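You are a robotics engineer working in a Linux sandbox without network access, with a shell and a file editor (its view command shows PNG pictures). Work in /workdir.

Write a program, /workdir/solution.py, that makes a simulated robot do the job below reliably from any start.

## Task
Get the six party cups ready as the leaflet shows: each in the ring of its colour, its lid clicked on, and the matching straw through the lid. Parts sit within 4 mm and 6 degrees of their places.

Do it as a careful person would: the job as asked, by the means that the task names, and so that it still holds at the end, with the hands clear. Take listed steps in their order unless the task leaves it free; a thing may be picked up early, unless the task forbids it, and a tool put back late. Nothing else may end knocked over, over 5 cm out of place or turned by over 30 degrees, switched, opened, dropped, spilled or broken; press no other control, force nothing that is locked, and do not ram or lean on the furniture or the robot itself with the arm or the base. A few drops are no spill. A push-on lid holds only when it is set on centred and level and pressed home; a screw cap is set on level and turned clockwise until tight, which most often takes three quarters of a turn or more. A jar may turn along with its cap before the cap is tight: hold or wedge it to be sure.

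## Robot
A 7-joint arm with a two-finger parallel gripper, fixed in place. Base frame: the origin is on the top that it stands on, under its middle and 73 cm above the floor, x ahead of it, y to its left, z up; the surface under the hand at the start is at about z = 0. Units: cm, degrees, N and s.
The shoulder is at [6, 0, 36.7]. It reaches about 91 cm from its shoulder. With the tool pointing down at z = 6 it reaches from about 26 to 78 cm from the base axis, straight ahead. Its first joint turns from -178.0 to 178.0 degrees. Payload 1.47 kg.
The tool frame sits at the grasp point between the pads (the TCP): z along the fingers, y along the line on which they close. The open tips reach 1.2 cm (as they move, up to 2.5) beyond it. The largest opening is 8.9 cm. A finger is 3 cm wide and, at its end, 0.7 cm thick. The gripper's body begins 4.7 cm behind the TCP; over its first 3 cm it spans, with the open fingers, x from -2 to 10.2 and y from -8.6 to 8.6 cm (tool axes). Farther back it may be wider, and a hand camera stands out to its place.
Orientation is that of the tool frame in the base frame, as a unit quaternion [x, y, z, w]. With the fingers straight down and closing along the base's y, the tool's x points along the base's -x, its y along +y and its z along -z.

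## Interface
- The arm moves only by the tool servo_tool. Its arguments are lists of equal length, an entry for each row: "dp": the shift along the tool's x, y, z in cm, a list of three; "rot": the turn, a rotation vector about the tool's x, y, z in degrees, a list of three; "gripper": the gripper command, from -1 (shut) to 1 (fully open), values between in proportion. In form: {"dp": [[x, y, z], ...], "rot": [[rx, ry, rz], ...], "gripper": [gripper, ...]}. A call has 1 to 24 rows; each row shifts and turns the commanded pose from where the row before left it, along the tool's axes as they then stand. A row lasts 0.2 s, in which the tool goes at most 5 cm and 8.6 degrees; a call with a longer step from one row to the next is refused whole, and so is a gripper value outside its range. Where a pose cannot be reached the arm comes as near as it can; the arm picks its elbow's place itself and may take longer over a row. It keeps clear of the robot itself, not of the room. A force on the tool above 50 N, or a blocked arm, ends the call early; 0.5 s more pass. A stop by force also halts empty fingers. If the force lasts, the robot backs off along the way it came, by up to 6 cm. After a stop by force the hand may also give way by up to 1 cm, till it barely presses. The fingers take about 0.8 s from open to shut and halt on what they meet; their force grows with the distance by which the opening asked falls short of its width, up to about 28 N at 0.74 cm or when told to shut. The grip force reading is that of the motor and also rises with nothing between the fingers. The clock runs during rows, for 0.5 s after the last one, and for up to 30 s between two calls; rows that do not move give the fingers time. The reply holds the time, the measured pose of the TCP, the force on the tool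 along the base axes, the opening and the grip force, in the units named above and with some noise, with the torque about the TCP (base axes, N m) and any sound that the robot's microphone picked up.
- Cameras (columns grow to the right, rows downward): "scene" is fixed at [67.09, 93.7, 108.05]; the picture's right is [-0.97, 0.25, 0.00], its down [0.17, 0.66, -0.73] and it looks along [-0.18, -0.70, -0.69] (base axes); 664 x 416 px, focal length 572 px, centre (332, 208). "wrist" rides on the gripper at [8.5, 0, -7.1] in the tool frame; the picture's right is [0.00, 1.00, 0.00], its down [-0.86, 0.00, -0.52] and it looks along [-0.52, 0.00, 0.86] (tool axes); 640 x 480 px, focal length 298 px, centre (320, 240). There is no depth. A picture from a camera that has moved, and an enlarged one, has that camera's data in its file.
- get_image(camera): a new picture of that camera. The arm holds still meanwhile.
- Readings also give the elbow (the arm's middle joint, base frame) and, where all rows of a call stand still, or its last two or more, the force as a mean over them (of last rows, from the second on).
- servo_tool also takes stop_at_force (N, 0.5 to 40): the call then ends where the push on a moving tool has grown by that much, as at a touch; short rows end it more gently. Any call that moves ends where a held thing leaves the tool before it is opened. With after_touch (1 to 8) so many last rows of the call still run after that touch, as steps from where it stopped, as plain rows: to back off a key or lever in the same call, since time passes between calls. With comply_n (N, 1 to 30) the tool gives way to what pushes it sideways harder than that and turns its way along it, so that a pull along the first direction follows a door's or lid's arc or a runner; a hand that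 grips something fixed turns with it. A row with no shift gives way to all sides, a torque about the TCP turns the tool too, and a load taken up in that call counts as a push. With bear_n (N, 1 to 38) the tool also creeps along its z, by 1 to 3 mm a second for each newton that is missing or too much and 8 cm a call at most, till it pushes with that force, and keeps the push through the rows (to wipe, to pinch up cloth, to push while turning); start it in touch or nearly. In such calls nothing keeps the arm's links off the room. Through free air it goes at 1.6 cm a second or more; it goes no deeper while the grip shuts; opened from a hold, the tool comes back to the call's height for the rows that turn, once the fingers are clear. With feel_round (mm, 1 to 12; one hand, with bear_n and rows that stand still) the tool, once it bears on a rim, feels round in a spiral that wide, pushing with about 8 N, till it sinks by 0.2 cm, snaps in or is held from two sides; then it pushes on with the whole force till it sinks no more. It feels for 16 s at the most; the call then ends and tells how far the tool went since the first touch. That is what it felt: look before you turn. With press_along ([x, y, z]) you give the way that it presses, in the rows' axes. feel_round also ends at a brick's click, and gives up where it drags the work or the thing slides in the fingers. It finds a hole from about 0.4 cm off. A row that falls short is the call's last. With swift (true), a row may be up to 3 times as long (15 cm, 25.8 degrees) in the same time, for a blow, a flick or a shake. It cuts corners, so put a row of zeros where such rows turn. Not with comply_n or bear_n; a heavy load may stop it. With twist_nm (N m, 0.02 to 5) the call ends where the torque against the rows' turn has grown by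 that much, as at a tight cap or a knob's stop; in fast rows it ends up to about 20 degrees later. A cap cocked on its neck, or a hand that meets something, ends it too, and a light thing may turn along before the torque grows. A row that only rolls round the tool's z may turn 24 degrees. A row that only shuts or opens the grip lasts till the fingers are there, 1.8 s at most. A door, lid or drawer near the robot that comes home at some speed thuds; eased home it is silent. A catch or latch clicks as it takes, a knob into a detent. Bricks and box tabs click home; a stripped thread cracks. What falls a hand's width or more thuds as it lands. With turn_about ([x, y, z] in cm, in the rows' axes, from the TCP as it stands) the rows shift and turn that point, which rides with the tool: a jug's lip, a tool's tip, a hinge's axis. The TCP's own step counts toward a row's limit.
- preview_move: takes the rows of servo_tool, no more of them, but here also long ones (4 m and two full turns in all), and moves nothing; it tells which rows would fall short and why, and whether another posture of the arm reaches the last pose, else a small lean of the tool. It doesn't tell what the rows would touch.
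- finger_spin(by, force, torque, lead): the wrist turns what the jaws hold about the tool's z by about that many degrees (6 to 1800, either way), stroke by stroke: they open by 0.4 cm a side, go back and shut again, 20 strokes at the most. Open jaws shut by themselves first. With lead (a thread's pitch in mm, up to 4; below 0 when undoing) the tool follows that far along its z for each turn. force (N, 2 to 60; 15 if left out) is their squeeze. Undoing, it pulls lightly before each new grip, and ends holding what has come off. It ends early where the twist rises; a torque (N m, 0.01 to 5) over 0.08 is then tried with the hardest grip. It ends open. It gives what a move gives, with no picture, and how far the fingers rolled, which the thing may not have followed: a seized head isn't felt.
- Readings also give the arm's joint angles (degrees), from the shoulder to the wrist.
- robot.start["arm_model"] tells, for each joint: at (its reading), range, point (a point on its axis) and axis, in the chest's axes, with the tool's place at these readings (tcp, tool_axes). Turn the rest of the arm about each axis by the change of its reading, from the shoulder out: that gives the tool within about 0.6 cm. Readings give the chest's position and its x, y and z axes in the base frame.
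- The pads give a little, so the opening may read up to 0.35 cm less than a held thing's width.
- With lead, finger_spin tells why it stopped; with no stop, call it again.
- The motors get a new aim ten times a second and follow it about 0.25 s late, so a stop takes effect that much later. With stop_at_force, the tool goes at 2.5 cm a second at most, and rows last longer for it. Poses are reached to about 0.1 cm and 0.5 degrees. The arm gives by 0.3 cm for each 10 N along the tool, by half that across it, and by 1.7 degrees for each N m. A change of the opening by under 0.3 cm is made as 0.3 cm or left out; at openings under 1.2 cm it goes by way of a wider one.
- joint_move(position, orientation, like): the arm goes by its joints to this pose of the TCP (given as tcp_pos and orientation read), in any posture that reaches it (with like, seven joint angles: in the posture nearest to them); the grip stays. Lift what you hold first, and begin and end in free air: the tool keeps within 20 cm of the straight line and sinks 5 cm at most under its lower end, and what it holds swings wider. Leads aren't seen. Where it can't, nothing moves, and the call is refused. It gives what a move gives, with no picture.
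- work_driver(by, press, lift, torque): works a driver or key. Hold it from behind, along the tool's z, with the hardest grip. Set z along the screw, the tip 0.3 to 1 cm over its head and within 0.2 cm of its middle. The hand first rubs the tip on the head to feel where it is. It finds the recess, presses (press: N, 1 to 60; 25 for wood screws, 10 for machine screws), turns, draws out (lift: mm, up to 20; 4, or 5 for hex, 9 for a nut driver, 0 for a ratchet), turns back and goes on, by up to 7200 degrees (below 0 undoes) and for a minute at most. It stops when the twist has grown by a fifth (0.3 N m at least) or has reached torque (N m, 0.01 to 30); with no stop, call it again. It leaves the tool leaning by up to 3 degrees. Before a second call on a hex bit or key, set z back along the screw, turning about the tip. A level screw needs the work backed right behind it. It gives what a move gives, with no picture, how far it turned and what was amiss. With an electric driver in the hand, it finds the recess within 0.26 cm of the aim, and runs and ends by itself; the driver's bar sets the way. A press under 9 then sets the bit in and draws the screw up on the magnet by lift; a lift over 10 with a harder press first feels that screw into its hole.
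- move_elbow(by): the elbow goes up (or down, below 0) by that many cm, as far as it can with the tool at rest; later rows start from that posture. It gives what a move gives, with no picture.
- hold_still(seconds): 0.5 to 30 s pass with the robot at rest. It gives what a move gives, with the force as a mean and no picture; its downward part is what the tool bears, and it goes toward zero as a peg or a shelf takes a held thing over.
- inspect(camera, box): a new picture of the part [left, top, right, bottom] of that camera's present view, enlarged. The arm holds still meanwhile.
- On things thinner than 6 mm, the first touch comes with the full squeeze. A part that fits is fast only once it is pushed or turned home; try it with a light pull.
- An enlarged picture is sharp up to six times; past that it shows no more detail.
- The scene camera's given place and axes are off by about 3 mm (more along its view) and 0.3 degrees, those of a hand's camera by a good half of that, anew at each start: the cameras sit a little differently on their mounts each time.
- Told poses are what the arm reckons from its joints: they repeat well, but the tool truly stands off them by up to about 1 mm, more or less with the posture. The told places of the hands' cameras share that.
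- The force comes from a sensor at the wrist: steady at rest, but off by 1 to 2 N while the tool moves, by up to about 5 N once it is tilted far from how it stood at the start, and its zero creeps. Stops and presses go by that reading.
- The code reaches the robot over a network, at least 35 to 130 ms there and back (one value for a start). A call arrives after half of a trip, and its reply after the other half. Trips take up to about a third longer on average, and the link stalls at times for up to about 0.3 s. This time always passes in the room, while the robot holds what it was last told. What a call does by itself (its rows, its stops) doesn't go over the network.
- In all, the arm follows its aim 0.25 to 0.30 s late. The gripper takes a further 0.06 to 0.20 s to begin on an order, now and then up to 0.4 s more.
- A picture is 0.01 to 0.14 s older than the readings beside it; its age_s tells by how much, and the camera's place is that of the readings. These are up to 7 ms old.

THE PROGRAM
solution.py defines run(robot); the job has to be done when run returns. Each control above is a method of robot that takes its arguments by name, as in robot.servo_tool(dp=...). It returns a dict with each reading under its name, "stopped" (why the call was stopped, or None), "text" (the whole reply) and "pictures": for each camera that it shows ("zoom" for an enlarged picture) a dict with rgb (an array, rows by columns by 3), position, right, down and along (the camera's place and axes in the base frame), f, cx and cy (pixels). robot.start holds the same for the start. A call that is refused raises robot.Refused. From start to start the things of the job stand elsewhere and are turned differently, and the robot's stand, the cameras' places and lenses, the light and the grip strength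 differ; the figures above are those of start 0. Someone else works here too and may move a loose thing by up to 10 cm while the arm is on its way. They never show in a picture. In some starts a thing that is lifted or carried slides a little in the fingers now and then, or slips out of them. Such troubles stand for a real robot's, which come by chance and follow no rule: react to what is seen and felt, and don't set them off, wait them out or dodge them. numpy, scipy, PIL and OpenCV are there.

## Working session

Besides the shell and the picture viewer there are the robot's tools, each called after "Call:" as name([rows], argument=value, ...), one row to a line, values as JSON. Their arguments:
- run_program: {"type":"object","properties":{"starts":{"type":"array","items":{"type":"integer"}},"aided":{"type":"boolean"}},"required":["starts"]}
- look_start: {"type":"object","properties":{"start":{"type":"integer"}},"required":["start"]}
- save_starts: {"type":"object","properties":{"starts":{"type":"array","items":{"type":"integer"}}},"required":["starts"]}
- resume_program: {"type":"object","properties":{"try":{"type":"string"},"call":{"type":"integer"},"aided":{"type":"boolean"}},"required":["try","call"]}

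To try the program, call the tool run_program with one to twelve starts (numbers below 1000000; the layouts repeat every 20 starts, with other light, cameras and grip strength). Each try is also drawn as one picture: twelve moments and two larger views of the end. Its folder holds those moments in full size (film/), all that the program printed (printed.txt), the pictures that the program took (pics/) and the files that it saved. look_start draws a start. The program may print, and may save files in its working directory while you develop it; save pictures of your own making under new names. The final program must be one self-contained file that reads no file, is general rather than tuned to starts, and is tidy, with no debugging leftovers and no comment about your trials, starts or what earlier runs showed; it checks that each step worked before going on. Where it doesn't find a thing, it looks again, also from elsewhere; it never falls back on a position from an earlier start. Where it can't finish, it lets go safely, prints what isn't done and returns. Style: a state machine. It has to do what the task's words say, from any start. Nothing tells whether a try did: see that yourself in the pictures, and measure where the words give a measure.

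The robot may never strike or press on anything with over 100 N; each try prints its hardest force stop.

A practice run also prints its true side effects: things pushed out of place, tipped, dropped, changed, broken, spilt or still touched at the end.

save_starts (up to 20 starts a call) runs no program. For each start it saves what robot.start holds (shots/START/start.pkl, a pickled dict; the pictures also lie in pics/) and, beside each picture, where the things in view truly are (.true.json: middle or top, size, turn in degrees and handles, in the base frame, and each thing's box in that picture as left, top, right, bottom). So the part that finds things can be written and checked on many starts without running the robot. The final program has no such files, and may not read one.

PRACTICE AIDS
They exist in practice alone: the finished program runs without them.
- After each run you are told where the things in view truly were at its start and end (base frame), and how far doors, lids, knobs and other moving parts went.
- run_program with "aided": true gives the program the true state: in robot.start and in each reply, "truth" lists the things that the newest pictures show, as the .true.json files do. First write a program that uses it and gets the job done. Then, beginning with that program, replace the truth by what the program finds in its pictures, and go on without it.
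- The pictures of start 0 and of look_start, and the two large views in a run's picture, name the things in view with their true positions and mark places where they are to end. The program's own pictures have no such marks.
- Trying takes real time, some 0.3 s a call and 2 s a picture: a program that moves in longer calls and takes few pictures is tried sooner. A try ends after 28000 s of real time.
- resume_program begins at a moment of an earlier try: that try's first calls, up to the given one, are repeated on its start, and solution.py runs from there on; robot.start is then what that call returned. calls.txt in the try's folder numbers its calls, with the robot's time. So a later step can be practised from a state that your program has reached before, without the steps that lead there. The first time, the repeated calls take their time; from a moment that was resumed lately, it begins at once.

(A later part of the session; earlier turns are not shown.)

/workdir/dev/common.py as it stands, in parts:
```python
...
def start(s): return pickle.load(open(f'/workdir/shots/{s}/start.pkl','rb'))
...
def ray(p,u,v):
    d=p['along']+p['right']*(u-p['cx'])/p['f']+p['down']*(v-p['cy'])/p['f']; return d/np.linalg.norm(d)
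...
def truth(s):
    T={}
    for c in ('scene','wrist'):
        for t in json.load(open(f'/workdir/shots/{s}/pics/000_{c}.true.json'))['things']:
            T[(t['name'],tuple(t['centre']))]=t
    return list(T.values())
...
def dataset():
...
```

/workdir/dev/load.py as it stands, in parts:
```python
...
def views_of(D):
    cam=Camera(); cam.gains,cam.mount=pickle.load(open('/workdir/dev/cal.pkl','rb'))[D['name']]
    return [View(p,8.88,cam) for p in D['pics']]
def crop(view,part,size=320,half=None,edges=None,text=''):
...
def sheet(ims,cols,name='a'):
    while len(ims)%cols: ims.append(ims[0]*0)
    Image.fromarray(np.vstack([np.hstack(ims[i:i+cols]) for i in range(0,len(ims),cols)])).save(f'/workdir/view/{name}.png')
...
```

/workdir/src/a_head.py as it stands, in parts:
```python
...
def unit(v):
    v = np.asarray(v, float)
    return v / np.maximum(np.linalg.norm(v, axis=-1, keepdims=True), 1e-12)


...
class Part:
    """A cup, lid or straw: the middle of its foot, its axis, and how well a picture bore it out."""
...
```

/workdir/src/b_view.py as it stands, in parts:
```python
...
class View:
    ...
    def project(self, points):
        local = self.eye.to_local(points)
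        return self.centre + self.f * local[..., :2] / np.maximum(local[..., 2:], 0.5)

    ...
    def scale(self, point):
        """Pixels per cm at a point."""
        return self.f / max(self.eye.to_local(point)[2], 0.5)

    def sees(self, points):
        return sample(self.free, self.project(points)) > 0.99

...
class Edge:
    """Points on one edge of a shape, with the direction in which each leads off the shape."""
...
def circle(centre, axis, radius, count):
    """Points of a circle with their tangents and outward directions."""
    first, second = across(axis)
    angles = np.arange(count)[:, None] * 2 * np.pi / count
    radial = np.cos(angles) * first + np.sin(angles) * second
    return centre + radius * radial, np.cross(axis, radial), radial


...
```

```bash
cd /workdir; for f in dev/common.py dev/load.py dev/kin.py dev/t3.py dev/mont.py; do echo "### $f"; cat $f; done; echo; cat solution.py
```

```text
### dev/common.py
import json, pickle, numpy as np
from PIL import Image
def start(s): return pickle.load(open(f'/workdir/shots/{s}/start.pkl','rb'))
def loadpic(path):
    d=json.load(open(path.replace('.png','.json')))
    for k in ('position','right','down','along'): d[k]=np.array(d[k],float)
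    d['rgb']=np.array(Image.open(path).convert('RGB')); return d
def ray(p,u,v):
    d=p['along']+p['right']*(u-p['cx'])/p['f']+p['down']*(v-p['cy'])/p['f']; return d/np.linalg.norm(d)
def onz(p,u,v,z):
    d=ray(p,u,v); return p['position']+d*(z-p['position'][2])/d[2]
def proj(p,X):
    q=np.asarray(X,float)-p['position']; z=q@p['along']
    return np.stack([p['cx']+p['f']*(q@p['right'])/z,p['cy']+p['f']*(q@p['down'])/z],-1)
def tri(obs):
    A=np.zeros((3,3));b=np.zeros(3)
    for p,u,v in obs:
        d=ray(p,u,v);M=np.eye(3)-np.outer(d,d);A+=M;b+=M@p['position']
    return np.linalg.solve(A,b)
def truth(s):
    T={}
    for c in ('scene','wrist'):
        for t in json.load(open(f'/workdir/shots/{s}/pics/000_{c}.true.json'))['things']:
            T[(t['name'],tuple(t['centre']))]=t
    return list(T.values())
import glob
def dataset():
    out=[]
    for d in sorted(glob.glob('/workdir/runs/00[56]_start*')):
        L=json.load(open(d+'/log.json')); fs=sorted(glob.glob(d+'/pics/*_wrist.png'))[1:]
        assert len(fs)==len(L['log'])
        T={}
        for l in L['log']:
            for t in l['truth']: T.setdefault((t['name'],round(t['centre'][0]),round(t['centre'][1])),t)
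        for t in truth(L['layout']): T.setdefault((t['name'],round(t['centre'][0]),round(t['centre'][1])),t)
        U=[]
        for t in T.values():
            if not any(u['name']==t['name'] and np.linalg.norm(np.array(u['centre'])-t['centre'])<0.5 for u in U): U.append(t)
        pics=[]
        for f,l in zip(fs,L['log']):
            p=loadpic(f); p.update(tag=l['tag'],tcp=np.array(l['tcp']),quat=l['quat'],file=f); pics.append(p)
        out.append(dict(name=d.split('start')[-1],layout=L['layout'],pics=pics,truth=U,scene=loadpic(d+'/pics/000_scene.png')))
    return out
### dev/load.py
from common import *
import glob,time
for f in sorted(glob.glob('/workdir/src/[a-e]_*.py')): exec(compile(open(f).read(),f,'exec'))
np.set_printoptions(precision=2,suppress=True,linewidth=220)
def draw(view,edges,scale=2,im=None,col=(0,255,0)):
    if im is None: im=cv2.resize(np.uint8(np.clip(view.rgb**0.8*255,0,255)),None,fx=scale,fy=scale,interpolation=cv2.INTER_CUBIC)
    for e in edges:
        for uv,s in zip(view.project(e.points),e.shown):
            if s: cv2.circle(im,tuple(np.int32(np.clip(uv*scale-0.5,-5000,5000)*16)),12,col,-1,cv2.LINE_AA,4)
    return im
def views_of(D):
    cam=Camera(); cam.gains,cam.mount=pickle.load(open('/workdir/dev/cal.pkl','rb'))[D['name']]
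    return [View(p,8.88,cam) for p in D['pics']]
def crop(view,part,size=320,half=None,edges=None,text=''):
    c=view.project(part.middle); half=half or view.scale(part.middle)*max(part.length*0.55,4.2); k=size/2/half
    M=np.float32([[k,0,size/2-k*(c[0]-.5)-.5],[0,k,size/2-k*(c[1]-.5)-.5]])
    im=cv2.warpAffine(np.uint8(np.clip(view.rgb,0,1)**0.75*255),M,(size,size),flags=cv2.INTER_CUBIC)
    for e in (part_edges(view,part) if edges is None else edges):
        for uv,s in zip(view.project(e.points),e.shown):
            if s: cv2.circle(im,tuple(np.int32(np.clip((uv-c)*k+size/2-0.5,-5000,5000)*16)),11,(0,255,255),-1,cv2.LINE_AA,4)
    cv2.putText(im,text,(3,12),0,0.4,(255,255,0),1)
    return im
def sheet(ims,cols,name='a'):
    while len(ims)%cols: ims.append(ims[0]*0)
    Image.fromarray(np.vstack([np.hstack(ims[i:i+cols]) for i in range(0,len(ims),cols)])).save(f'/workdir/view/{name}.png')
def colour_at(V,c):
    return max(COLOURS,key=lambda k:sum(float(sample(v.shade(k),v.project(np.array([c])))[0]) for v in V))
### dev/kin.py
import numpy as np
from scipy.spatial.transform import Rotation as Rot
def rotvec(v):
    v=np.asarray(v,float); t=np.linalg.norm(v)
    if t<1e-12: return np.eye(3)
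    k=v/t; K=np.array([[0,-k[2],k[1]],[k[2],0,-k[0]],[-k[1],k[0],0]])
    return np.eye(3)+np.sin(t)*K+(1-np.cos(t))*K@K
def rot(axis,deg): return rotvec(np.asarray(axis,float)*np.radians(deg))
def frame(cam_az, lean=0, lean_az=None):
    """tool down, camera side towards azimuth cam_az; fingers lean toward lean_az"""
    R=rot([0,0,1],cam_az)@np.diag([1.,-1,-1])
    a=np.radians(cam_az if lean_az is None else lean_az)
    return rot([np.sin(a),-np.cos(a),0],lean)@R
class Arm:
    def __init__(s,start):
        m=start['arm_model']; c=np.array(start['chest position'])
        s.q0=np.array(m['at']); s.lim=np.array(m['range']); s.pt=np.array(m['point'])+c
        s.ax=np.array(m['axis']); s.ax/=np.linalg.norm(s.ax,axis=1)[:,None]
        s.tcp=np.array(m['tcp'])+c; s.R=np.array(m['tool_axes']).T
    def fk(s,q):
        R=np.eye(3); t=np.zeros(3); P=[];A=[]
        for i in range(7):
            P.append(R@s.pt[i]+t); A.append(R@s.ax[i])
            Q=rot(s.ax[i],q[i]-s.q0[i]); t=t+R@(s.pt[i]-Q@s.pt[i]); R=R@Q
        return R@s.tcp+t,R@s.R,np.array(P),np.array(A)
    def ik(s,p,R,q,it=60,margin=3):
        q=np.array(q,float)
        for k in range(it):
            x,Q,P,A=s.fk(q)
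            e=np.r_[p-x,20*Rot.from_matrix(R@Q.T).as_rotvec()]
            if np.linalg.norm(e)<0.02 and k>8: break
            J=np.vstack([np.cross(A,x-P).T,20*A.T])
            Ji=J.T@np.linalg.inv(J@J.T+0.5*np.eye(6))
            n=np.zeros(7); n[2]=-0.5*np.radians(q[2])
            dq=np.degrees(Ji@e+(np.eye(7)-np.linalg.pinv(J)@J)@n*(k<it-15))
            q=np.clip(q+dq*min(1,20/max(abs(dq).max(),1e-9)),s.lim[:,0]+margin,s.lim[:,1]-margin)
        return q,np.linalg.norm(e)
### dev/t3.py
from load import *
bad=[]
def near(D,name,p):
    t=min([t for t in D['truth'] if t['name']==name],key=lambda t:apart(t['centre'],p)); return t
for D in dataset():
    V=views_of(D); t0=time.time(); S=V[:6]
    car=fit_carrier(S,search_carrier(S,(35,0),50))
    line=[]
    for k in COLOURS:
        cs=[]
        for v in S:
            ign=v.outline([box_corners((-13.5,13.5),(-8.8,8.8),(5.8,))@turn(car.yaw*EZ).T+np.r_[car.centre,0]])
            cs+=detect_cups(v,k,ign)
        cs=distinct(cs,3)
        if not cs: line.append(k+' NONE'); continue
        c=cs[0]; t=near(D,'party cup',c.middle)
        line.append('%.1f/%d:%d s%.2f(%.2f)'%(apart(t['centre'],c.middle),c.tilt,t['tilt'],c.score,cs[1].score if len(cs)>1 else 0))
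    t1=time.time()
    print(D['name'].ljust(4),'cups',' '.join(line),'t%.1f'%(t1-t0))
    ls=distinct([l for v in S for l in detect_lids(v,(25,-30),45)],3); t2=time.time()
    print('     lids',' '.join('%.1f/%d s%.2f'%(apart(near(D,'cup lid',l.foot)['centre'],l.foot),l.tilt,l.score) for l in ls[:9]),'t%.1f'%(t2-t1))
    cen=np.median([l.foot for l in ls[:6]],0)
    ss=[detect_straws(S,k,cen,35,step=0.35) for k in COLOURS]; t3=time.time()
    print('     straws',' '.join('%.1f s%.2f'%(apart(near(D,'party straw',s.foot)['centre'],s.foot),s.score) for s in ss),'t%.1f'%(t3-t2))
    P=np.array([s.foot for s in ss]); m=P.mean(0); d=np.linalg.svd(P-m)[2][0]; n=np.cross(d,EZ); n*=np.sign(n@(m-SHOULDER)); back=np.degrees(np.arctan2(n[1],n[0]))
    sc,foot,yaw=detect_leaflet(S,np.r_[car.centre,0]+10*n,back)
    print('     leaflet %.2f'%sc,foot,round(yaw-back),'rel rack',(foot-m)@heading(yaw),(foot-m)@heading(yaw+90),'t%.1f'%(time.time()-t3),[(t['centre'],t['yaw']) for t in D['truth'] if 'leaf' in t['name']])
### dev/mont.py
import sys,glob
from PIL import Image, ImageDraw
run=glob.glob(f'/workdir/runs/{sys.argv[1]}*')[0]; ids=sys.argv[2:]
cols=2 if len(ids)<=4 else 3 if len(ids)<=9 else 4
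w=1280//cols; h=w*3//4
W=Image.new('RGB',(w*cols,h*((len(ids)+cols-1)//cols)))
for i,k in enumerate(ids):
    f=glob.glob(f'{run}/pics/{int(k):03d}_*.png')[-1]; im=Image.open(f).convert('RGB'); im.thumbnail((w,h),Image.LANCZOS)
    ImageDraw.Draw(im).text((4,4),k,fill=(255,255,0)); W.paste(im,((i%cols)*w,(i//cols)*h))
W.save('/workdir/view/a.png')

import numpy as np
from scipy.spatial.transform import Rotation as Rot
def rotvec(v):
    v=np.asarray(v,float); t=np.linalg.norm(v)
    if t<1e-12: return np.eye(3)
    k=v/t; K=np.array([[0,-k[2],k[1]],[k[2],0,-k[0]],[-k[1],k[0],0]])
    return np.eye(3)+np.sin(t)*K+(1-np.cos(t))*K@K
def rot(axis,deg): return rotvec(np.asarray(axis,float)*np.radians(deg))
def frame(cam_az, lean=0, lean_az=None):
    """tool down, camera side towards azimuth cam_az; fingers lean toward lean_az"""
    R=rot([0,0,1],cam_az)@np.diag([1.,-1,-1])
    a=np.radians(cam_az if lean_az is None else lean_az)
    return rot([np.sin(a),-np.cos(a),0],lean)@R
class Arm:
    def __init__(s,start):
        m=start['arm_model']; c=np.array(start['chest position'])
        s.q0=np.array(m['at']); s.lim=np.array(m['range']); s.pt=np.array(m['point'])+c
        s.ax=np.array(m['axis']); s.ax/=np.linalg.norm(s.ax,axis=1)[:,None]
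        s.tcp=np.array(m['tcp'])+c; s.R=np.array(m['tool_axes']).T
    def fk(s,q):
        R=np.eye(3); t=np.zeros(3); P=[];A=[]
        for i in range(7):
            P.append(R@s.pt[i]+t); A.append(R@s.ax[i])
            Q=rot(s.ax[i],q[i]-s.q0[i]); t=t+R@(s.pt[i]-Q@s.pt[i]); R=R@Q
        return R@s.tcp+t,R@s.R,np.array(P),np.array(A)
    def ik(s,p,R,q,it=60,margin=3):
        q=np.array(q,float)
        for k in range(it):
            x,Q,P,A=s.fk(q)
            e=np.r_[p-x,20*Rot.from_matrix(R@Q.T).as_rotvec()]
            if np.linalg.norm(e)<0.02 and k>8: break
            J=np.vstack([np.cross(A,x-P).T,20*A.T])
            Ji=J.T@np.linalg.inv(J@J.T+0.5*np.eye(6))
            n=np.zeros(7); n[2]=-0.5*np.radians(q[2])
            dq=np.degrees(Ji@e+(np.eye(7)-np.linalg.pinv(J)@J)@n*(k<it-15))
            q=np.clip(q+dq*min(1,20/max(abs(dq).max(),1e-9)),s.lim[:,0]+margin,s.lim[:,1]-margin)
        return q,np.linalg.norm(e)
def pose(r):
    return np.array(r['tcp_pos'],float), Rot.from_quat(r['orientation']).as_matrix()
def quat(R): return Rot.from_matrix(R).as_quat().tolist()
def brief(r):
    return ' | '.join(l for l in r['text'].split('\n') if not l.startswith(('chest','elbow','joints allow')))
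class X:
    def __init__(s,robot):
        s.robot=robot; s.r=robot.start; s.g=1; s.p,s.R=pose(s.r)
        s.arm=Arm(robot.start) if 'arm_model' in robot.start else None
    def rows(s,p,R,step=4,turn=8,p0=None,R0=None):
        if p0 is None: p0,R0=s.p,s.R
        p=np.array(p,float)
        rv=Rot.from_matrix(R0.T@R).as_rotvec(degrees=True)
        n=int(max(np.ceil(np.linalg.norm(p-p0)/step),np.ceil(np.linalg.norm(rv)/turn),1))
        dp=[];ro=[];Rc=R0
        for i in range(n):
            dp.append((Rc.T@(p-p0)/n).tolist()); ro.append((rv/n).tolist()); Rc=Rc@Rot.from_rotvec(rv/n,degrees=True).as_matrix()
        return dp,ro
    def go(s,p,R=None,step=4,hold=0,tag='',**kw):
        R=s.R if R is None else R
        dp,ro=s.rows(p,R,step); dp+=[[0,0,0]]*hold; ro+=[[0,0,0]]*hold
        for i in range(0,len(dp),24):
            s.r=s.robot.servo_tool(dp=dp[i:i+24],rot=ro[i:i+24],gripper=[s.g]*len(dp[i:i+24]),**kw)
            if s.r['stopped']: break
        s.p,s.R=pose(s.r)
        pass
        return s.r
    def grip(s,w,n=1):
        s.g=float(np.clip(w/8.9*2-1,-1,1))
        s.r=s.robot.servo_tool(dp=[[0,0,0]]*n,rot=[[0,0,0]]*n,gripper=[s.g]*n); s.p,s.R=pose(s.r)
        print('grip',w,brief(s.r)); return s.r
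    def jgo(s,p,R):
        az=np.degrees(np.arctan2(p[1],p[0]-6))
        q,e=s.arm.ik(np.array(p,float),R,[az,20,0,90,0,70,0])
        try:
            s.r=s.robot.joint_move(position=list(map(float,p)),orientation=quat(R),like=q.tolist()); s.p,s.R=pose(s.r)
            pass
        except s.robot.Refused as ex: print('jgo refused',p,ex)
    def preview(s,p,R):
        dp,ro=s.rows(p,R,step=3)
        r=s.robot.preview_move(dp=dp,rot=ro,gripper=[s.g]*len(dp)); return r['text']
D={0: {'car': ([37.7, -2.4], 148.0), 'cups': [[50.6, 10.5, 4.9], [52.1, 30.2, 4.6], [73.8, 10.2, 4.9], [42.8, 21.3, 4.6], [73.0, 24.9, 4.6], [67.5, 1.9, 4.9]], 'straws': [[26.4, -34.2, 8.1], [16.5, -43.0, 8.1], [33.0, -28.4, 8.1], [19.8, -40.1, 8.1], [29.7, -31.3, 8.1], [23.1, -37.2, 8.1]], 'lids': [[17.1, -13.0, 1.7], [10.1, -19.3, 1.7], [3.1, -25.5, 1.7]]}, 1: {'car': ([44.6, -4.6], -131.0), 'cups': [[72.8, 10.7, 4.9], [69.4, 29.5, 4.9], [51.3, 20.5, 4.9], [63.6, 19.8, 4.9], [65.2, 2.7, 4.9], [55.5, 30.7, 4.9]], 'straws': [[30.9, -31.3, 8.1], [21.6, -40.7, 8.1], [37.1, -25.1, 8.1], [24.7, -37.6, 8.1], [34.0, -28.2, 8.1], [27.8, -34.4, 8.1]], 'lids': [[20.4, -10.7, 1.7], [13.8, -17.3, 1.7], [7.1, -24.0, 1.7]]}, 2: {'car': ([30.2, -23.8], 172.0), 'cups': [[39.0, -2.5, 4.9], [27.6, 5.0, 4.9], [46.4, 8.5, 4.9], [43.2, 19.2, 4.6], [24.6, -7.5, 4.9]], 'straws': [[40.5, -55.3, 8.1], [40.5, -68.5, 8.1], [40.5, -46.5, 8.1], [40.5, -64.1, 8.1], [40.5, -50.9, 8.1], [40.5, -59.7, 8.1]], 'lids': [[18.5, -48.1, 1.7], [18.5, -57.5, 1.7], [18.5, -66.9, 1.7], [28.5, -48.1, 1.7]]}, 3: {'car': ([37.6, -4.3], -140.0), 'cups': [[70.7, 9.0, 4.9], [60.5, 3.2, 4.9], [53.6, 32.0, 4.6], [79.5, 17.5, 4.7], [71.6, 23.4, 4.9], [60.5, 22.0, 4.9]], 'straws': [[25.9, -34.7, 8.1], [16.1, -43.5, 8.1], [32.5, -28.9, 8.1], [19.4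, -40.6, 8.1], [29.2, -31.8, 8.1], [22.7, -37.7, 8.1]], 'lids': [[16.6, -13.5, 1.7], [9.6, -19.8, 1.7], [2.6, -26.1, 1.7]]}, 4: {'car': ([27.5, 2.5], -94.0), 'cups': [[16.1, 45.7, 4.7], [31.2, 45.1, 4.9], [15.9, 34.3, 4.6], [16.1, 25.7, 4.7], [42.2, 43.0, 4.9], [29.0, 33.7, 4.9]], 'straws': [[38.1, -24.8, 8.1], [38.2, -38.0, 8.1], [38.0, -16.0, 8.1], [38.2, -33.6, 8.1], [38.0, -20.4, 8.1], [38.1, -29.2, 8.1]], 'lids': [[16.0, -17.8, 1.7], [28.2, -17.5, 1.7], [30.3, -29.5, 1.7]]}, 5: {'car': ([35.4, -9.9], -135.0), 'cups': [[67.4, -0.9, 4.6], [53.6, 0.2, 4.9], [45.7, 23.6, 4.6], [60.5, 10.1, 4.9], [71.8, 9.4, 4.9], [49.1, 12.9, 4.9]], 'straws': [[23.8, -38.4, 8.1], [14.5, -47.7, 8.1], [30.1, -32.2, 8.1], [17.6, -44.6, 8.1], [26.9, -35.3, 8.1], [20.7, -41.5, 8.1]], 'lids': [[13.4, -17.7, 1.7], [6.7, -24.4, 1.7], [0.1, -31.0, 1.7]]}, 6: {'car': ([50.6, -2.6], -129.0), 'cups': [[76.4, 8.1, 4.6], [73.9, 34.7, 4.9], [51.1, 25.3, 4.9], [58.3, 32.9, 4.9], [82.0, 26.6, 4.9], [58.2, 19.4, 4.9]], 'straws': [[33.2, -28.1, 8.1], [23.3, -36.9, 8.1], [39.8, -22.3, 8.1], [26.6, -34.0, 8.1], [36.5, -25.2, 8.1], [29.9, -31.1, 8.1]], 'lids': [[24.0, -6.9, 1.7], [17.0, -13.1, 1.7], [9.9, -19.3, 1.7]]}, 7: {'car': ([42.2, 1.2], -29.0), 'cups': [[48.8, 26.7, 4.6], [82.1, 26.2, 4.9], [68.5, 17.7, 4.9], [71.6, 35.6, 4.9], [59.0, 34.4, 4.9], [55.9, 16.7, 4.9]], 'straws': [[34.1, -26.8, 8.1], [24.7, -36.1, 8.1], [40.3, -20.6, 8.1], [27.8, -33.0, 8.1], [37.2, -23.7, 8.1], [30.9, -29.9, 8.1]], 'lids': [[23.7, -6.1, 1.7], [17.0, -12.7, 1.7], [10.3, -19.4, 1.7]]}, 8: {'car': ([52.0, 1.9], -147.0), 'cups': [[70.5, 25.8, 4.9], [73.3, 39.3, 4.9], [68.5, 15.4, 4.9], [84.9, 16.4, 4.6], [80.5, 31.4, 4.9], [61.6, 39.2, 4.7]], 'straws': [[38.0, -24.3, 8.1], [28.6, -33.6, 8.1], [44.2, -18.0, 8.1], [31.7, -30.5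, 8.1], [41.1, -21.2, 8.1], [34.9, -27.4, 8.1]], 'lids': [[27.5, -3.6, 1.7], [20.9, -10.3, 1.7], [14.2, -16.9, 1.7]]}, 9: {'car': ([37.5, -4.6], -138.0), 'cups': [[71.8, 3.5, 4.6], [65.1, 22.9, 4.9], [57.4, 7.9, 4.9], [46.4, 20.8, 4.9], [74.3, 18.2, 4.9], [53.1, 31.6, 4.6]], 'straws': [[27.4, -34.9, 8.1], [18.0, -44.2, 8.1], [33.6, -28.6, 8.1], [21.1, -41.1, 8.1], [30.5, -31.8, 8.1], [24.2, -38.0, 8.1]], 'lids': [[16.9, -14.2, 1.7], [10.2, -20.9, 1.7], [3.6, -27.5, 1.7]]}, 10: {'car': ([38.9, -6.4], -135.0), 'cups': [[60.5, -1.4, 4.9], [49.5, 10.9, 4.9], [40.3, 18.9, 4.6], [48.9, 24.4, 4.9], [71.1, 5.3, 4.9], [65.6, 25.8, 4.9]], 'straws': [[26.7, -33.2, 8.1], [17.4, -42.5, 8.1], [33.0, -27.0, 8.1], [20.5, -39.4, 8.1], [29.9, -30.1, 8.1], [23.6, -36.3, 8.1]], 'lids': [[16.3, -12.6, 1.7], [9.7, -19.2, 1.7], [3.0, -25.8, 1.7]]}, 11: {'car': ([43.6, 2.0], -135.0), 'cups': [[73.8, 16.1, 4.9], [69.5, 6.9, 4.9], [62.7, 11.7, 4.9], [50.6, 24.2, 4.9], [65.7, 40.1, 4.9], [61.5, 30.7, 4.9]], 'straws': [[34.4, -27.8, 8.1], [25.1, -37.1, 8.1], [40.7, -21.6, 8.1], [28.2, -34.0, 8.1], [37.5, -24.7, 8.1], [31.3, -30.9, 8.1]], 'lids': [[24.0, -7.1, 1.7], [17.3, -13.8, 1.7], [10.7, -20.4, 1.7]]}, 12: {'car': ([44.3, 1.6], -139.0), 'cups': [[52.5, 29.4, 4.9], [73.2, 12.6, 4.9], [63.4, 26.6, 4.9], [59.2, 36.5, 4.9], [55.8, 18.4, 4.9], [82.7, 21.0, 4.9]], 'straws': [[34.4, -27.8, 8.1], [25.1, -37.1, 8.1], [40.7, -21.6, 8.1], [28.2, -34.0, 8.1], [37.5, -24.7, 8.1], [31.3, -30.9, 8.1]], 'lids': [[24.0, -7.2, 1.7], [17.3, -13.8, 1.7], [10.7, -20.4, 1.7]]}, 13: {'car': ([33.1, 12.4], -91.0), 'cups': [[17.9, 51.7, 4.9], [24.7, 43.2, 4.9], [31.5, 34.2, 4.9], [18.4, 32.2, 4.9], [41.4, 56.1, 4.9], [38.8, 43.2, 4.9]], 'straws': [[39.8, -16.8, 8.1], [38.8, -29.9, 8.1], [40.5, -8.0, 8.1], [39.1, -25.5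, 8.1], [40.1, -12.4, 8.1], [39.5, -21.2, 8.1]], 'lids': [[18.4, -7.9, 1.7], [17.7, -17.3, 1.7], [33.0, -9.0, 1.7]]}, 14: {'car': ([42.7, 4.4], 165.0), 'cups': [[80.6, 13.2, 4.6], [79.3, 27.9, 4.9], [66.0, 27.5, 4.9], [61.3, 17.2, 4.9], [86.4, 22.3, 4.9], [61.1, 37.6, 4.9]], 'straws': [[32.7, -26.9, 8.1], [22.9, -35.7, 8.1], [39.3, -21.0, 8.1], [26.1, -32.8, 8.1], [36.0, -24.0, 8.1], [29.4, -29.9, 8.1]], 'lids': [[23.4, -5.7, 1.7], [16.4, -12.0, 1.7], [9.4, -18.3, 1.7]]}, 15: {'car': ([32.7, -6.3], -139.0), 'cups': [[56.8, -2.2, 4.9], [51.6, 17.5, 4.9], [72.5, 7.0, 4.9], [69.7, 20.3, 4.7], [62.2, 28.2, 4.6], [38.4, 17.0, 4.6]], 'straws': [[23.2, -37.7, 8.1], [13.7, -46.8, 8.1], [29.5, -31.5, 8.1], [16.9, -43.8, 8.1], [26.4, -34.6, 8.1], [20.0, -40.7, 8.1]], 'lids': [[13.1, -16.8, 1.7], [6.3, -23.4, 1.7], [-0.4, -29.9, 1.7]]}, 16: {'car': ([35.2, -10.4], -139.0), 'cups': [[43.6, 15.1, 4.9], [55.8, 24.2, 4.9], [66.3, 14.0, 4.9], [53.1, 2.1, 4.9], [64.7, 0.0, 4.9], [73.4, 9.0, 4.9]], 'straws': [[23.8, -38.4, 8.1], [14.5, -47.7, 8.1], [30.0, -32.2, 8.1], [17.6, -44.6, 8.1], [26.9, -35.3, 8.1], [20.7, -41.5, 8.1]], 'lids': [[13.4, -17.8, 1.7], [6.7, -24.4, 1.7], [0.1, -31.0, 1.7]]}, 17: {'car': ([46.3, 0.1], 126.0), 'cups': [[64.6, 11.8, 4.9], [72.1, 39.6, 4.6], [55.1, 29.2, 4.9], [56.2, 16.6, 4.9], [81.4, 20.0, 4.9], [71.6, 16.4, 4.9]], 'straws': [[34.4, -28.1, 8.1], [24.9, -37.3, 8.1], [40.8, -22.0, 8.1], [28.1, -34.2, 8.1], [37.6, -25.1, 8.1], [31.3, -31.2, 8.1]], 'lids': [[24.4, -7.3, 1.7], [17.6, -13.8, 1.7], [10.8, -20.3, 1.7]]}, 18: {'car': ([28.0, -27.1], -89.0), 'cups': [[29.5, 6.2, 4.9], [26.3, 18.6, 4.7], [39.7, 16.0, 4.9], [29.7, -8.0, 4.9], [20.7, 5.7, 4.9], [46.6, 2.0, 4.9]], 'straws': [[43.8, -56.7, 8.1], [42.8, -69.8, 8.1], [44.4, -47.9, 8.1], [43.1, -65.5, 8.1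], [44.1, -52.3, 8.1], [43.5, -61.1, 8.1]], 'lids': [[22.4, -47.9, 1.7], [21.7, -57.3, 1.7], [21.0, -66.6, 1.7]]}, 19: {'car': ([42.6, -1.8], -134.0), 'cups': [[53.9, 31.7, 4.6], [67.2, 29.4, 4.9], [62.7, 7.0, 4.9], [56.0, 13.6, 4.9], [79.0, 18.7, 4.9], [72.5, 11.7, 4.9]], 'straws': [[30.0, -31.0, 8.1], [19.8, -39.4, 8.1], [36.8, -25.4, 8.1], [23.2, -36.6, 8.1], [33.4, -28.2, 8.1], [26.6, -33.8, 8.1]], 'lids': [[21.6, -9.4, 1.7], [14.3, -15.4, 1.7], [7.1, -21.4, 1.7]]}}
import json
def cyl(p): return np.array([np.hypot(p[0]-6,p[1]),np.degrees(np.arctan2(p[1],p[0]-6)),p[2]])
def at(v):
    r,az,z,psi,lean=v
    return np.array([6+r*np.cos(np.radians(az)),r*np.sin(np.radians(az)),z]),frame(az+psi,lean)
def run(robot):
    x=X(robot)
    c0=[t for t in robot.start['truth'] if t['name']=='party cup'][0]['centre']
    key=min(D,key=lambda s:min(np.linalg.norm(np.array(c)-c0) for c in D[s]['cups'])+np.linalg.norm(np.array(D[s]['car'][0])-[t for t in robot.start['truth'] if 'carrier' in t['name']][0]['centre'][:2]))
    d=D[key]; log=[]
    x.go(x.p+[0,0,max(0,38-x.p[2])])
    cur=np.array([38,cyl(x.p)[1],40,0,0.])
    x.jgo(*at(cur)); cp,cR=x.p,x.R
    def to(v,tag):
        nonlocal cur,cp,cR
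        v=np.array(v,float); dd=v-cur
        n=int(np.ceil(max(abs(dd[0])/3,abs(dd[2])/3,abs(dd[1])*max(v[0],cur[0])/57/3,(abs(dd[1]+dd[3])+abs(dd[4]))/8,1)))
        n=max(n,int(np.ceil(np.linalg.norm([dd[0],dd[2],dd[1]*max(v[0],cur[0])/57])/4.5)))
        dp=[];ro=[]
        for i in range(1,n+1):
            p,R=at(cur+dd*i/n); dp.append((cR.T@(p-cp)).tolist()); ro.append(Rot.from_matrix(cR.T@R).as_rotvec(degrees=True).tolist()); cp,cR=p,R
        dp.append([0,0,0]); ro.append([0,0,0])
        for i in range(0,len(dp),24): r=robot.servo_tool(dp=dp[i:i+24],rot=ro[i:i+24],gripper=[1]*len(dp[i:i+24]))
        cur=v; mp,mR=pose(r); e=np.linalg.norm(mp-cp); ea=Rot.from_matrix(mR.T@cR).magnitude()*57.3
        if e>0.4 or ea>1: cp,cR=mp,mR
        if tag:
            g=robot.get_image(camera='wrist')
            log.append(dict(tag=tag,v=v.tolist(),tcp=r['tcp_pos'],quat=r['orientation'],q=r['joint angles'],truth=g['truth'],stopped=r['stopped'],err=[e,ea]))
    to([38,-70,40,-90,0],'survey');to([38,-45,40,-90,0],None)
    for az in (-110,-70,-30,10,50): pass
    to([38,-25,40,-90,0],'survey');to([38,20,40,-90,0],'survey')
    to([38,45,40,90,0],'survey');to([38,0,40,90,0],'survey');to([38,-45,40,90,0],'survey')
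    c=np.array(d['car'][0]+[5.8])
    def view(c,psi,lean,dist,tag):
        az=cyl(c)[1]
        R=frame(az+psi,lean); cam=c-R@np.array([-0.36,0,0.933])*dist; p=cam-R@[8.5,0,-7.1]
        v=cyl(p); v[0]=max(v[0],24); v[2]=max(v[2],21)
        to([v[0],v[1],v[2],az+psi-v[1],lean],tag)
    for psi,lean in ((120,0),(40,10),(-40,-5),(-120,5)): view(c,psi,lean,27,'carrier')
    for cup in sorted(d['cups'],key=lambda c:cyl(c)[1])[::2]:
        r=cyl(cup)[0]; view(np.array(cup),0,float(np.clip((r-55)*1.5,-15,35)),27,'cup')
    to([38,cur[1],30,0,0],None)
    s=np.mean(d['straws'],0); l=np.mean(d['lids'],0)
    to([38,cyl(l)[1],30,0,0],None)
    view((s+2*l)/3*[1,1,0.4],0,float(np.clip((cyl(l)[0]-50)*1.5,0,35)),32,'lids')
    view(s,70,0,27,'straws') if cyl(s)[0]<55 else view(s,20,20,27,'straws')
    json.dump(dict(layout=key,log=log),open('log.json','w'))
    print('max err',max(l['err'][0] for l in log),[l['stopped'] for l in log if l['stopped']])
```

View /workdir/start0/pics/000_scene.png

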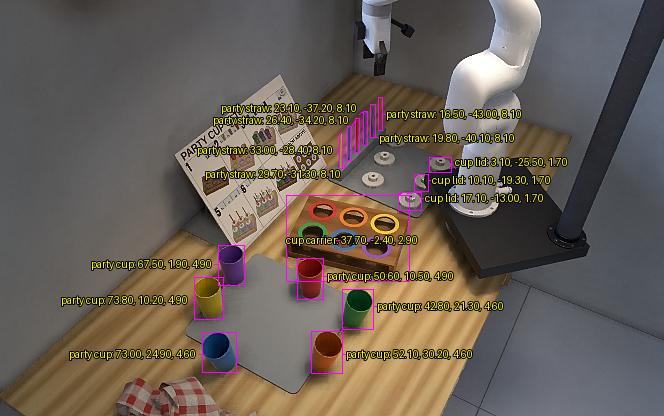

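```bash
cd /workdir; python3 dev/mont.py 006_start20 $(ls runs/006_start20/pics | grep wrist.png | cut -c1-3 | tail -n +2 | head -6); ls runs/006_start20/pics | head -40; nproc; free -g; python3 -c "
import pickle;s=pickle.load(open('shots/0/start.pkl','rb'));print(s['arm_model'])"
```

```text
000_scene.json
000_scene.png
000_wrist.json
000_wrist.png
005_wrist.json
005_wrist.png
008_wrist.json
008_wrist.png
011_wrist.json
011_wrist.png
015_wrist.json
015_wrist.png
017_wrist.json
017_wrist.png
020_wrist.json
020_wrist.png
022_wrist.json
022_wrist.png
025_wrist.json
025_wrist.png
027_wrist.json
027_wrist.png
030_wrist.json
030_wrist.png
032_wrist.json
032_wrist.png
035_wrist.json
035_wrist.png
037_wrist.json
037_wrist.png
043_wrist.json
043_wrist.png
046_wrist.json
046_wrist.png
2
               total        used        free      shared  buff/cache   available
Mem:               3           0           3           0           0           3
Swap:              0           0           0
{'at': [-73.31, -3.36, 1.88, 128.06, 0.13, 55.32, 108.5], 'range': [[-175.0, 175.0], [-116.0, 118.0], [-175.0, 175.0], [-3.0, 181.0], [-175.0, 175.0], [-95.0, 178.0], [-175.0, 175.0]], 'point': [[6.0, 0.0, 0.0], [6.0, 0.0, 0.0], [5.51, 1.65, 29.25], [7.18, -3.32, 29.56], [17.52, -34.21, 16.43], [17.52, -34.21, 16.43], [19.93, -41.41, 6.73]], 'axis': [[0.0, 0.0, 1.0], [0.9579, 0.2872, 0.0], [-0.0168, 0.0562, 0.9983], [0.948, 0.3184, -0.0019], [0.2607, -0.7797, -0.5693], [0.9484, 0.3171, 0.0], [-0.0001, 0.0003, -1.0]], 'slides': [False, False, False, False, False, False, False], 'tcp': [19.93, -41.41, -8.25], 'tool_axes': [[-1.0, 0.0001, 0.0001], [0.0001, 1.0, 0.0003], [-0.0001, 0.0003, -1.0]]}
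```

View /workdir/view/a.png

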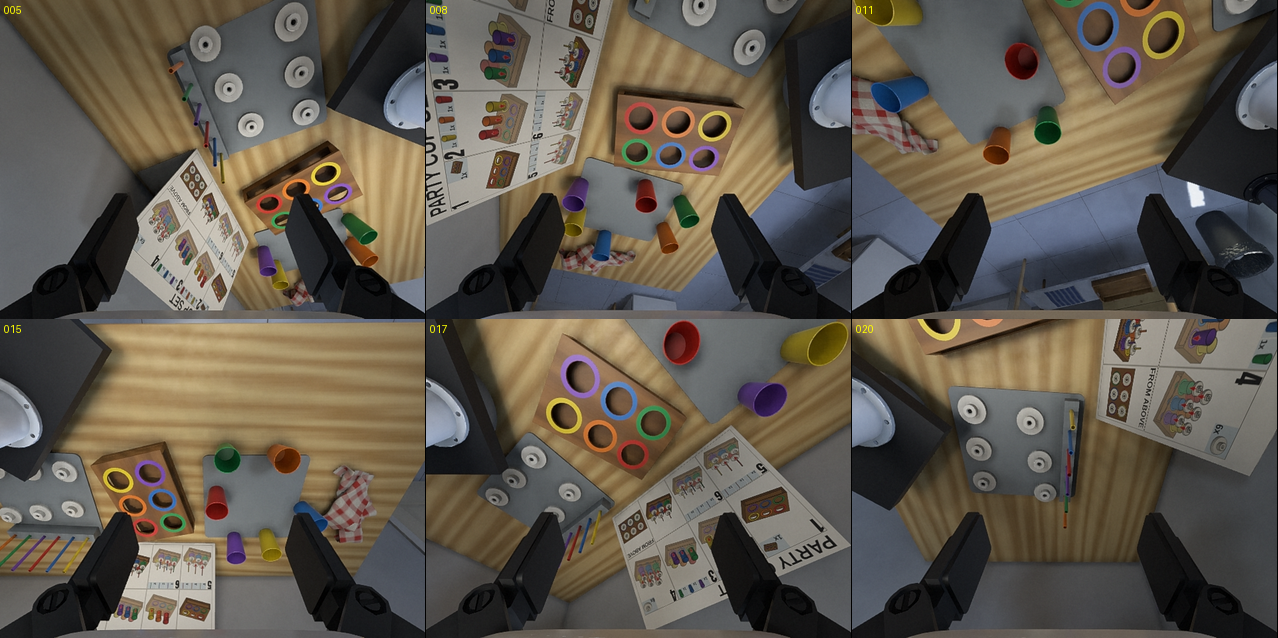

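```bash
cd /workdir/dev; cat > t4.py <<'E'
from load import *
ims=[]
for D in dataset():
    if D['name'] not in ('20','4','42','14'): continue
    V=views_of(D)
    for i in (1,4,5):
        v=V[i]
        im=np.uint8(np.clip(v.rgb,0,1)**0.5*255).copy()
        for z,col in ((10,(0,255,0)),(8,(255,255,0))):
            P=np.array([[14,-13.3,z],[14,21.5,z],[-13.5,21.5,z],[-13.5,-13.3,z],[14,-13.3,z]])
            pts=np.vstack([np.linspace(P[k],P[k+1],25) for k in range(4)])
            for uv in v.project(pts): cv2.circle(im,tuple(np.int32(np.clip(uv,-5000,5000))),1,col,-1)
        ims.append(cv2.resize(im,(426,320),interpolation=cv2.INTER_AREA))
sheet(ims,3)
E
python3 t4.py; python3 - <<'E'
import sys; sys.path.insert(0,'/workdir/dev')
from common import *
for s in range(20):
    for t in truth(s):
        if t['name'] not in ('party cup','cup lid','party straw','cup carrier'): print(s,{k:v for k,v in t.items() if k!='box'})
E
```

```text
(no output)
```

View /workdir/view/a.png

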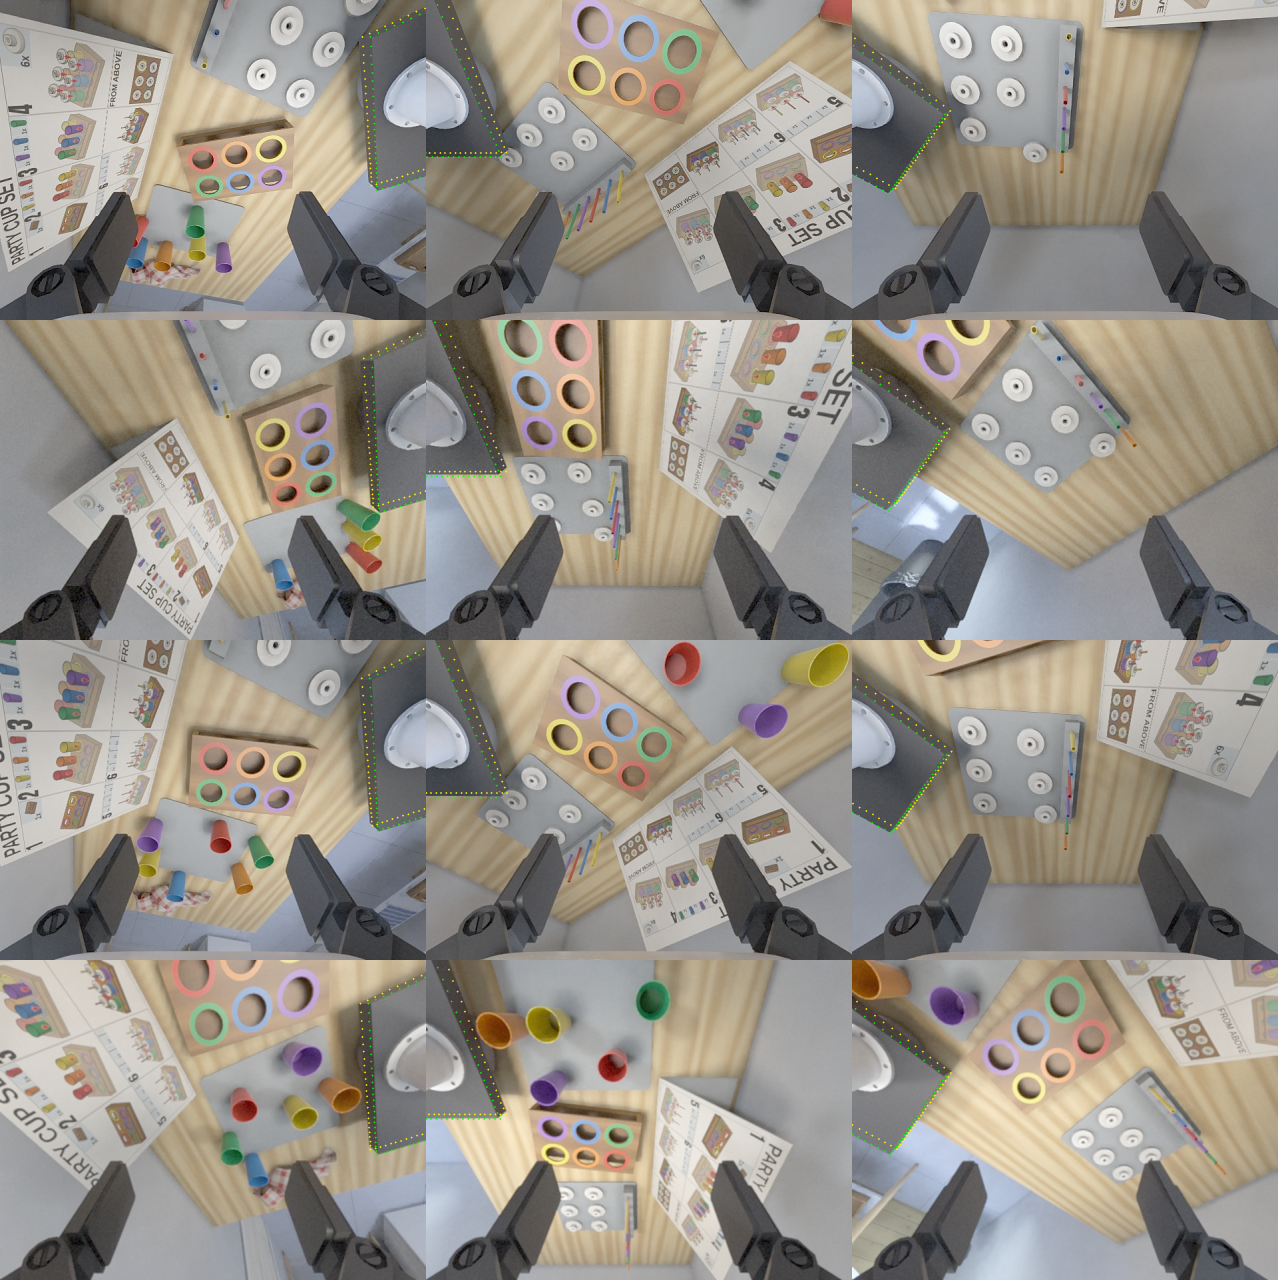

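```bash
cd /workdir/dev; cat > t4.py <<'E'
from load import *
ims=[]
for D in dataset():
    if D['name'] not in ('14','179'): continue
    V=views_of(D)
    for v in V:
        c=np.array([14,-13.3,9.])
        if not v.sees(c[None])[0] or len(ims)>=8: continue
        E=[]
        for z in (10,8):
            P=np.array([[-13.5,-13.3,z],[14,-13.3,z],[14,21.5,z]])
            pts=np.vstack([np.linspace(P[k],P[k+1],25) for k in range(2)])
            E.append(Edge(pts,pts,pts,np.ones(50,bool)))
        v.rgb=v.rgb**0.6
        ims.append(crop(v,Part('lid',None,c,EZ),half=v.scale(c)*7,edges=E,text=str(v.eye.p.round())))
sheet(ims,4)
E
python3 t4.py
```

```text
(no output)
```

View /workdir/view/a.png

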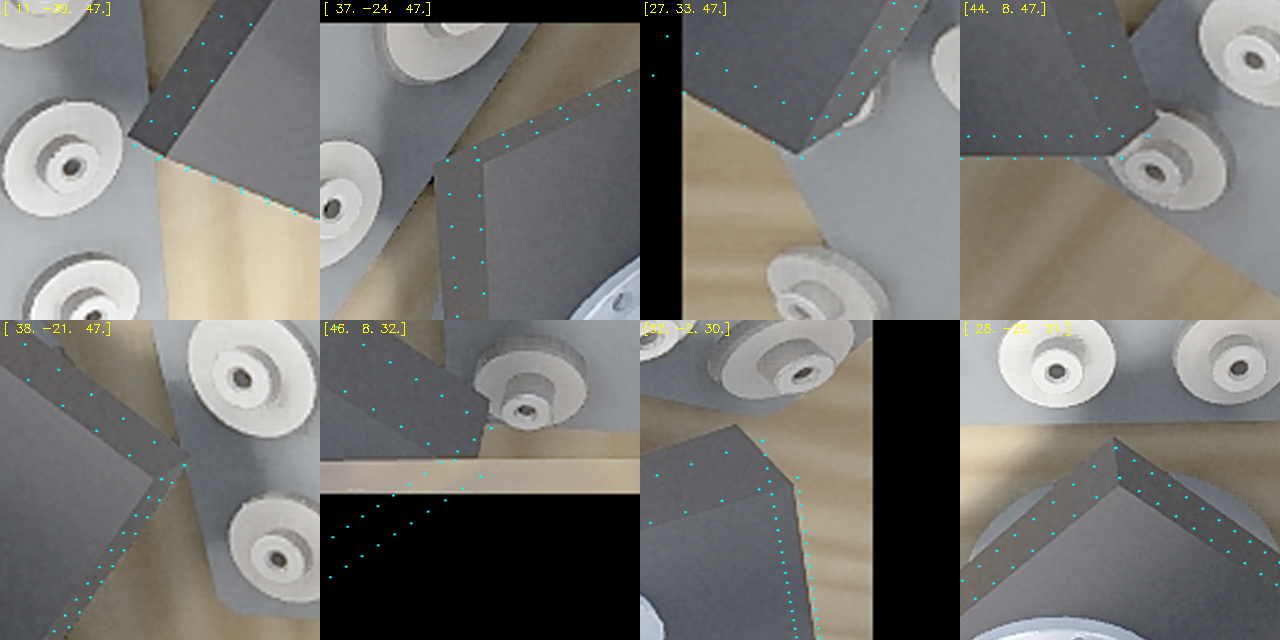

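```bash
cd /workdir/dev; cat > t4.py <<'E'
from load import *
L=[]
for D in dataset():
    if D['name'] not in ('14','179'): continue
    V=views_of(D)
    for v in V:
        c=np.array([14,-13.3,9.])
        if not v.sees(c[None])[0] or len(L)>=8: continue
        L.append(v)
def px(v,u,w):
    c=np.array([14,-13.3,9.]); p=Part('lid',None,c,EZ); k=160/(v.scale(c)*7)
    return v.project(p.middle)+(np.array([u,w])-160)/k
def T(obs):
    A=np.zeros((3,3));b=np.zeros(3)
    for i,u,w in obs:
        d=unit(L[i].ray(px(L[i],u,w)));M=np.eye(3)-np.outer(d,d);A+=M;b+=M@L[i].eye.p
    X=np.linalg.solve(A,b); print(X,[np.round(np.linalg.norm(L[i].project(X)-px(L[i],u,w)),1) for i,u,w in obs])
T([(0,165,157),(1,163,163),(4,153,160),(7,158,166),(6,152,164),(2,160,153),(3,148,156)])
T([(0,128,133),(1,114,178),(4,188,135),(7,155,117),(6,96,104),(3,196,114)])
for D in dataset():
    print(D['name'],[t['centre'] for t in D['truth'] if t['name']=='cup lid'])
E
python3 t4.py
```

```text
[ 13.79 -13.06  10.09] [np.float64(0.8), np.float64(0.9), np.float64(0.3), np.float64(0.8), np.float64(0.5), np.float64(0.8), np.float64(1.7)]
[ 13.74 -12.9    6.66] [np.float64(1.4), np.float64(4.4), np.float64(0.3), np.float64(1.4), np.float64(1.7), np.float64(0.1)]
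14 [[23.4, -5.7, 1.7], [16.4, -12.0, 1.7], [9.4, -18.3, 1.7]]
4 [[16.0, -17.8, 1.7], [16.1, -27.2, 1.7], [16.2, -36.6, 1.7], [28.2, -17.5, 1.7], [30.3, -29.5, 1.7]]
113 [[18.4, -7.9, 1.7], [17.7, -17.3, 1.7], [17.0, -26.6, 1.7], [33.0, -9.0, 1.7]]
137 [[24.4, -7.3, 1.7], [17.6, -13.8, 1.7], [10.8, -20.3, 1.7]]
158 [[22.4, -47.9, 1.7], [21.7, -57.2, 1.7], [21.0, -66.6, 1.7], [32.4, -48.6, 1.7], [31.7, -58.0, 1.7], [33.9, -71.2, 1.7]]
179 [[21.6, -9.4, 1.7], [14.3, -15.4, 1.7], [7.1, -21.4, 1.7]]
20 [[17.1, -13.0, 1.7], [10.1, -19.3, 1.7], [3.1, -25.5, 1.7]]
42 [[18.5, -48.1, 1.7], [18.5, -57.5, 1.7], [18.5, -66.9, 1.7], [28.5, -48.1, 1.7]]
65 [[13.4, -17.7, 1.7], [6.7, -24.4, 1.7], [0.1, -31.0, 1.7]]
88 [[27.5, -3.6, 1.7], [20.9, -10.3, 1.7], [14.2, -16.9, 1.7], [38.0, -14.2, 1.7]]
```

```bash
cd /workdir/dev; cat > t4.py <<'E'
from load import *
ims=[]
for D in dataset():
    if D['name'] not in ('20','4'): continue
    V=views_of(D)
    for i in ((0,1,4) if D['name']=='20' else (1,2,4)):
        im=np.uint8(np.clip(V[i].rgb,0,1)**0.7*255).copy(); cv2.putText(im,D['name']+' %d'%i,(3,12),0,0.4,(255,255,0),1); ims.append(im)
sheet(ims,2)
E
python3 t4.py
```

```text
(no output)
```

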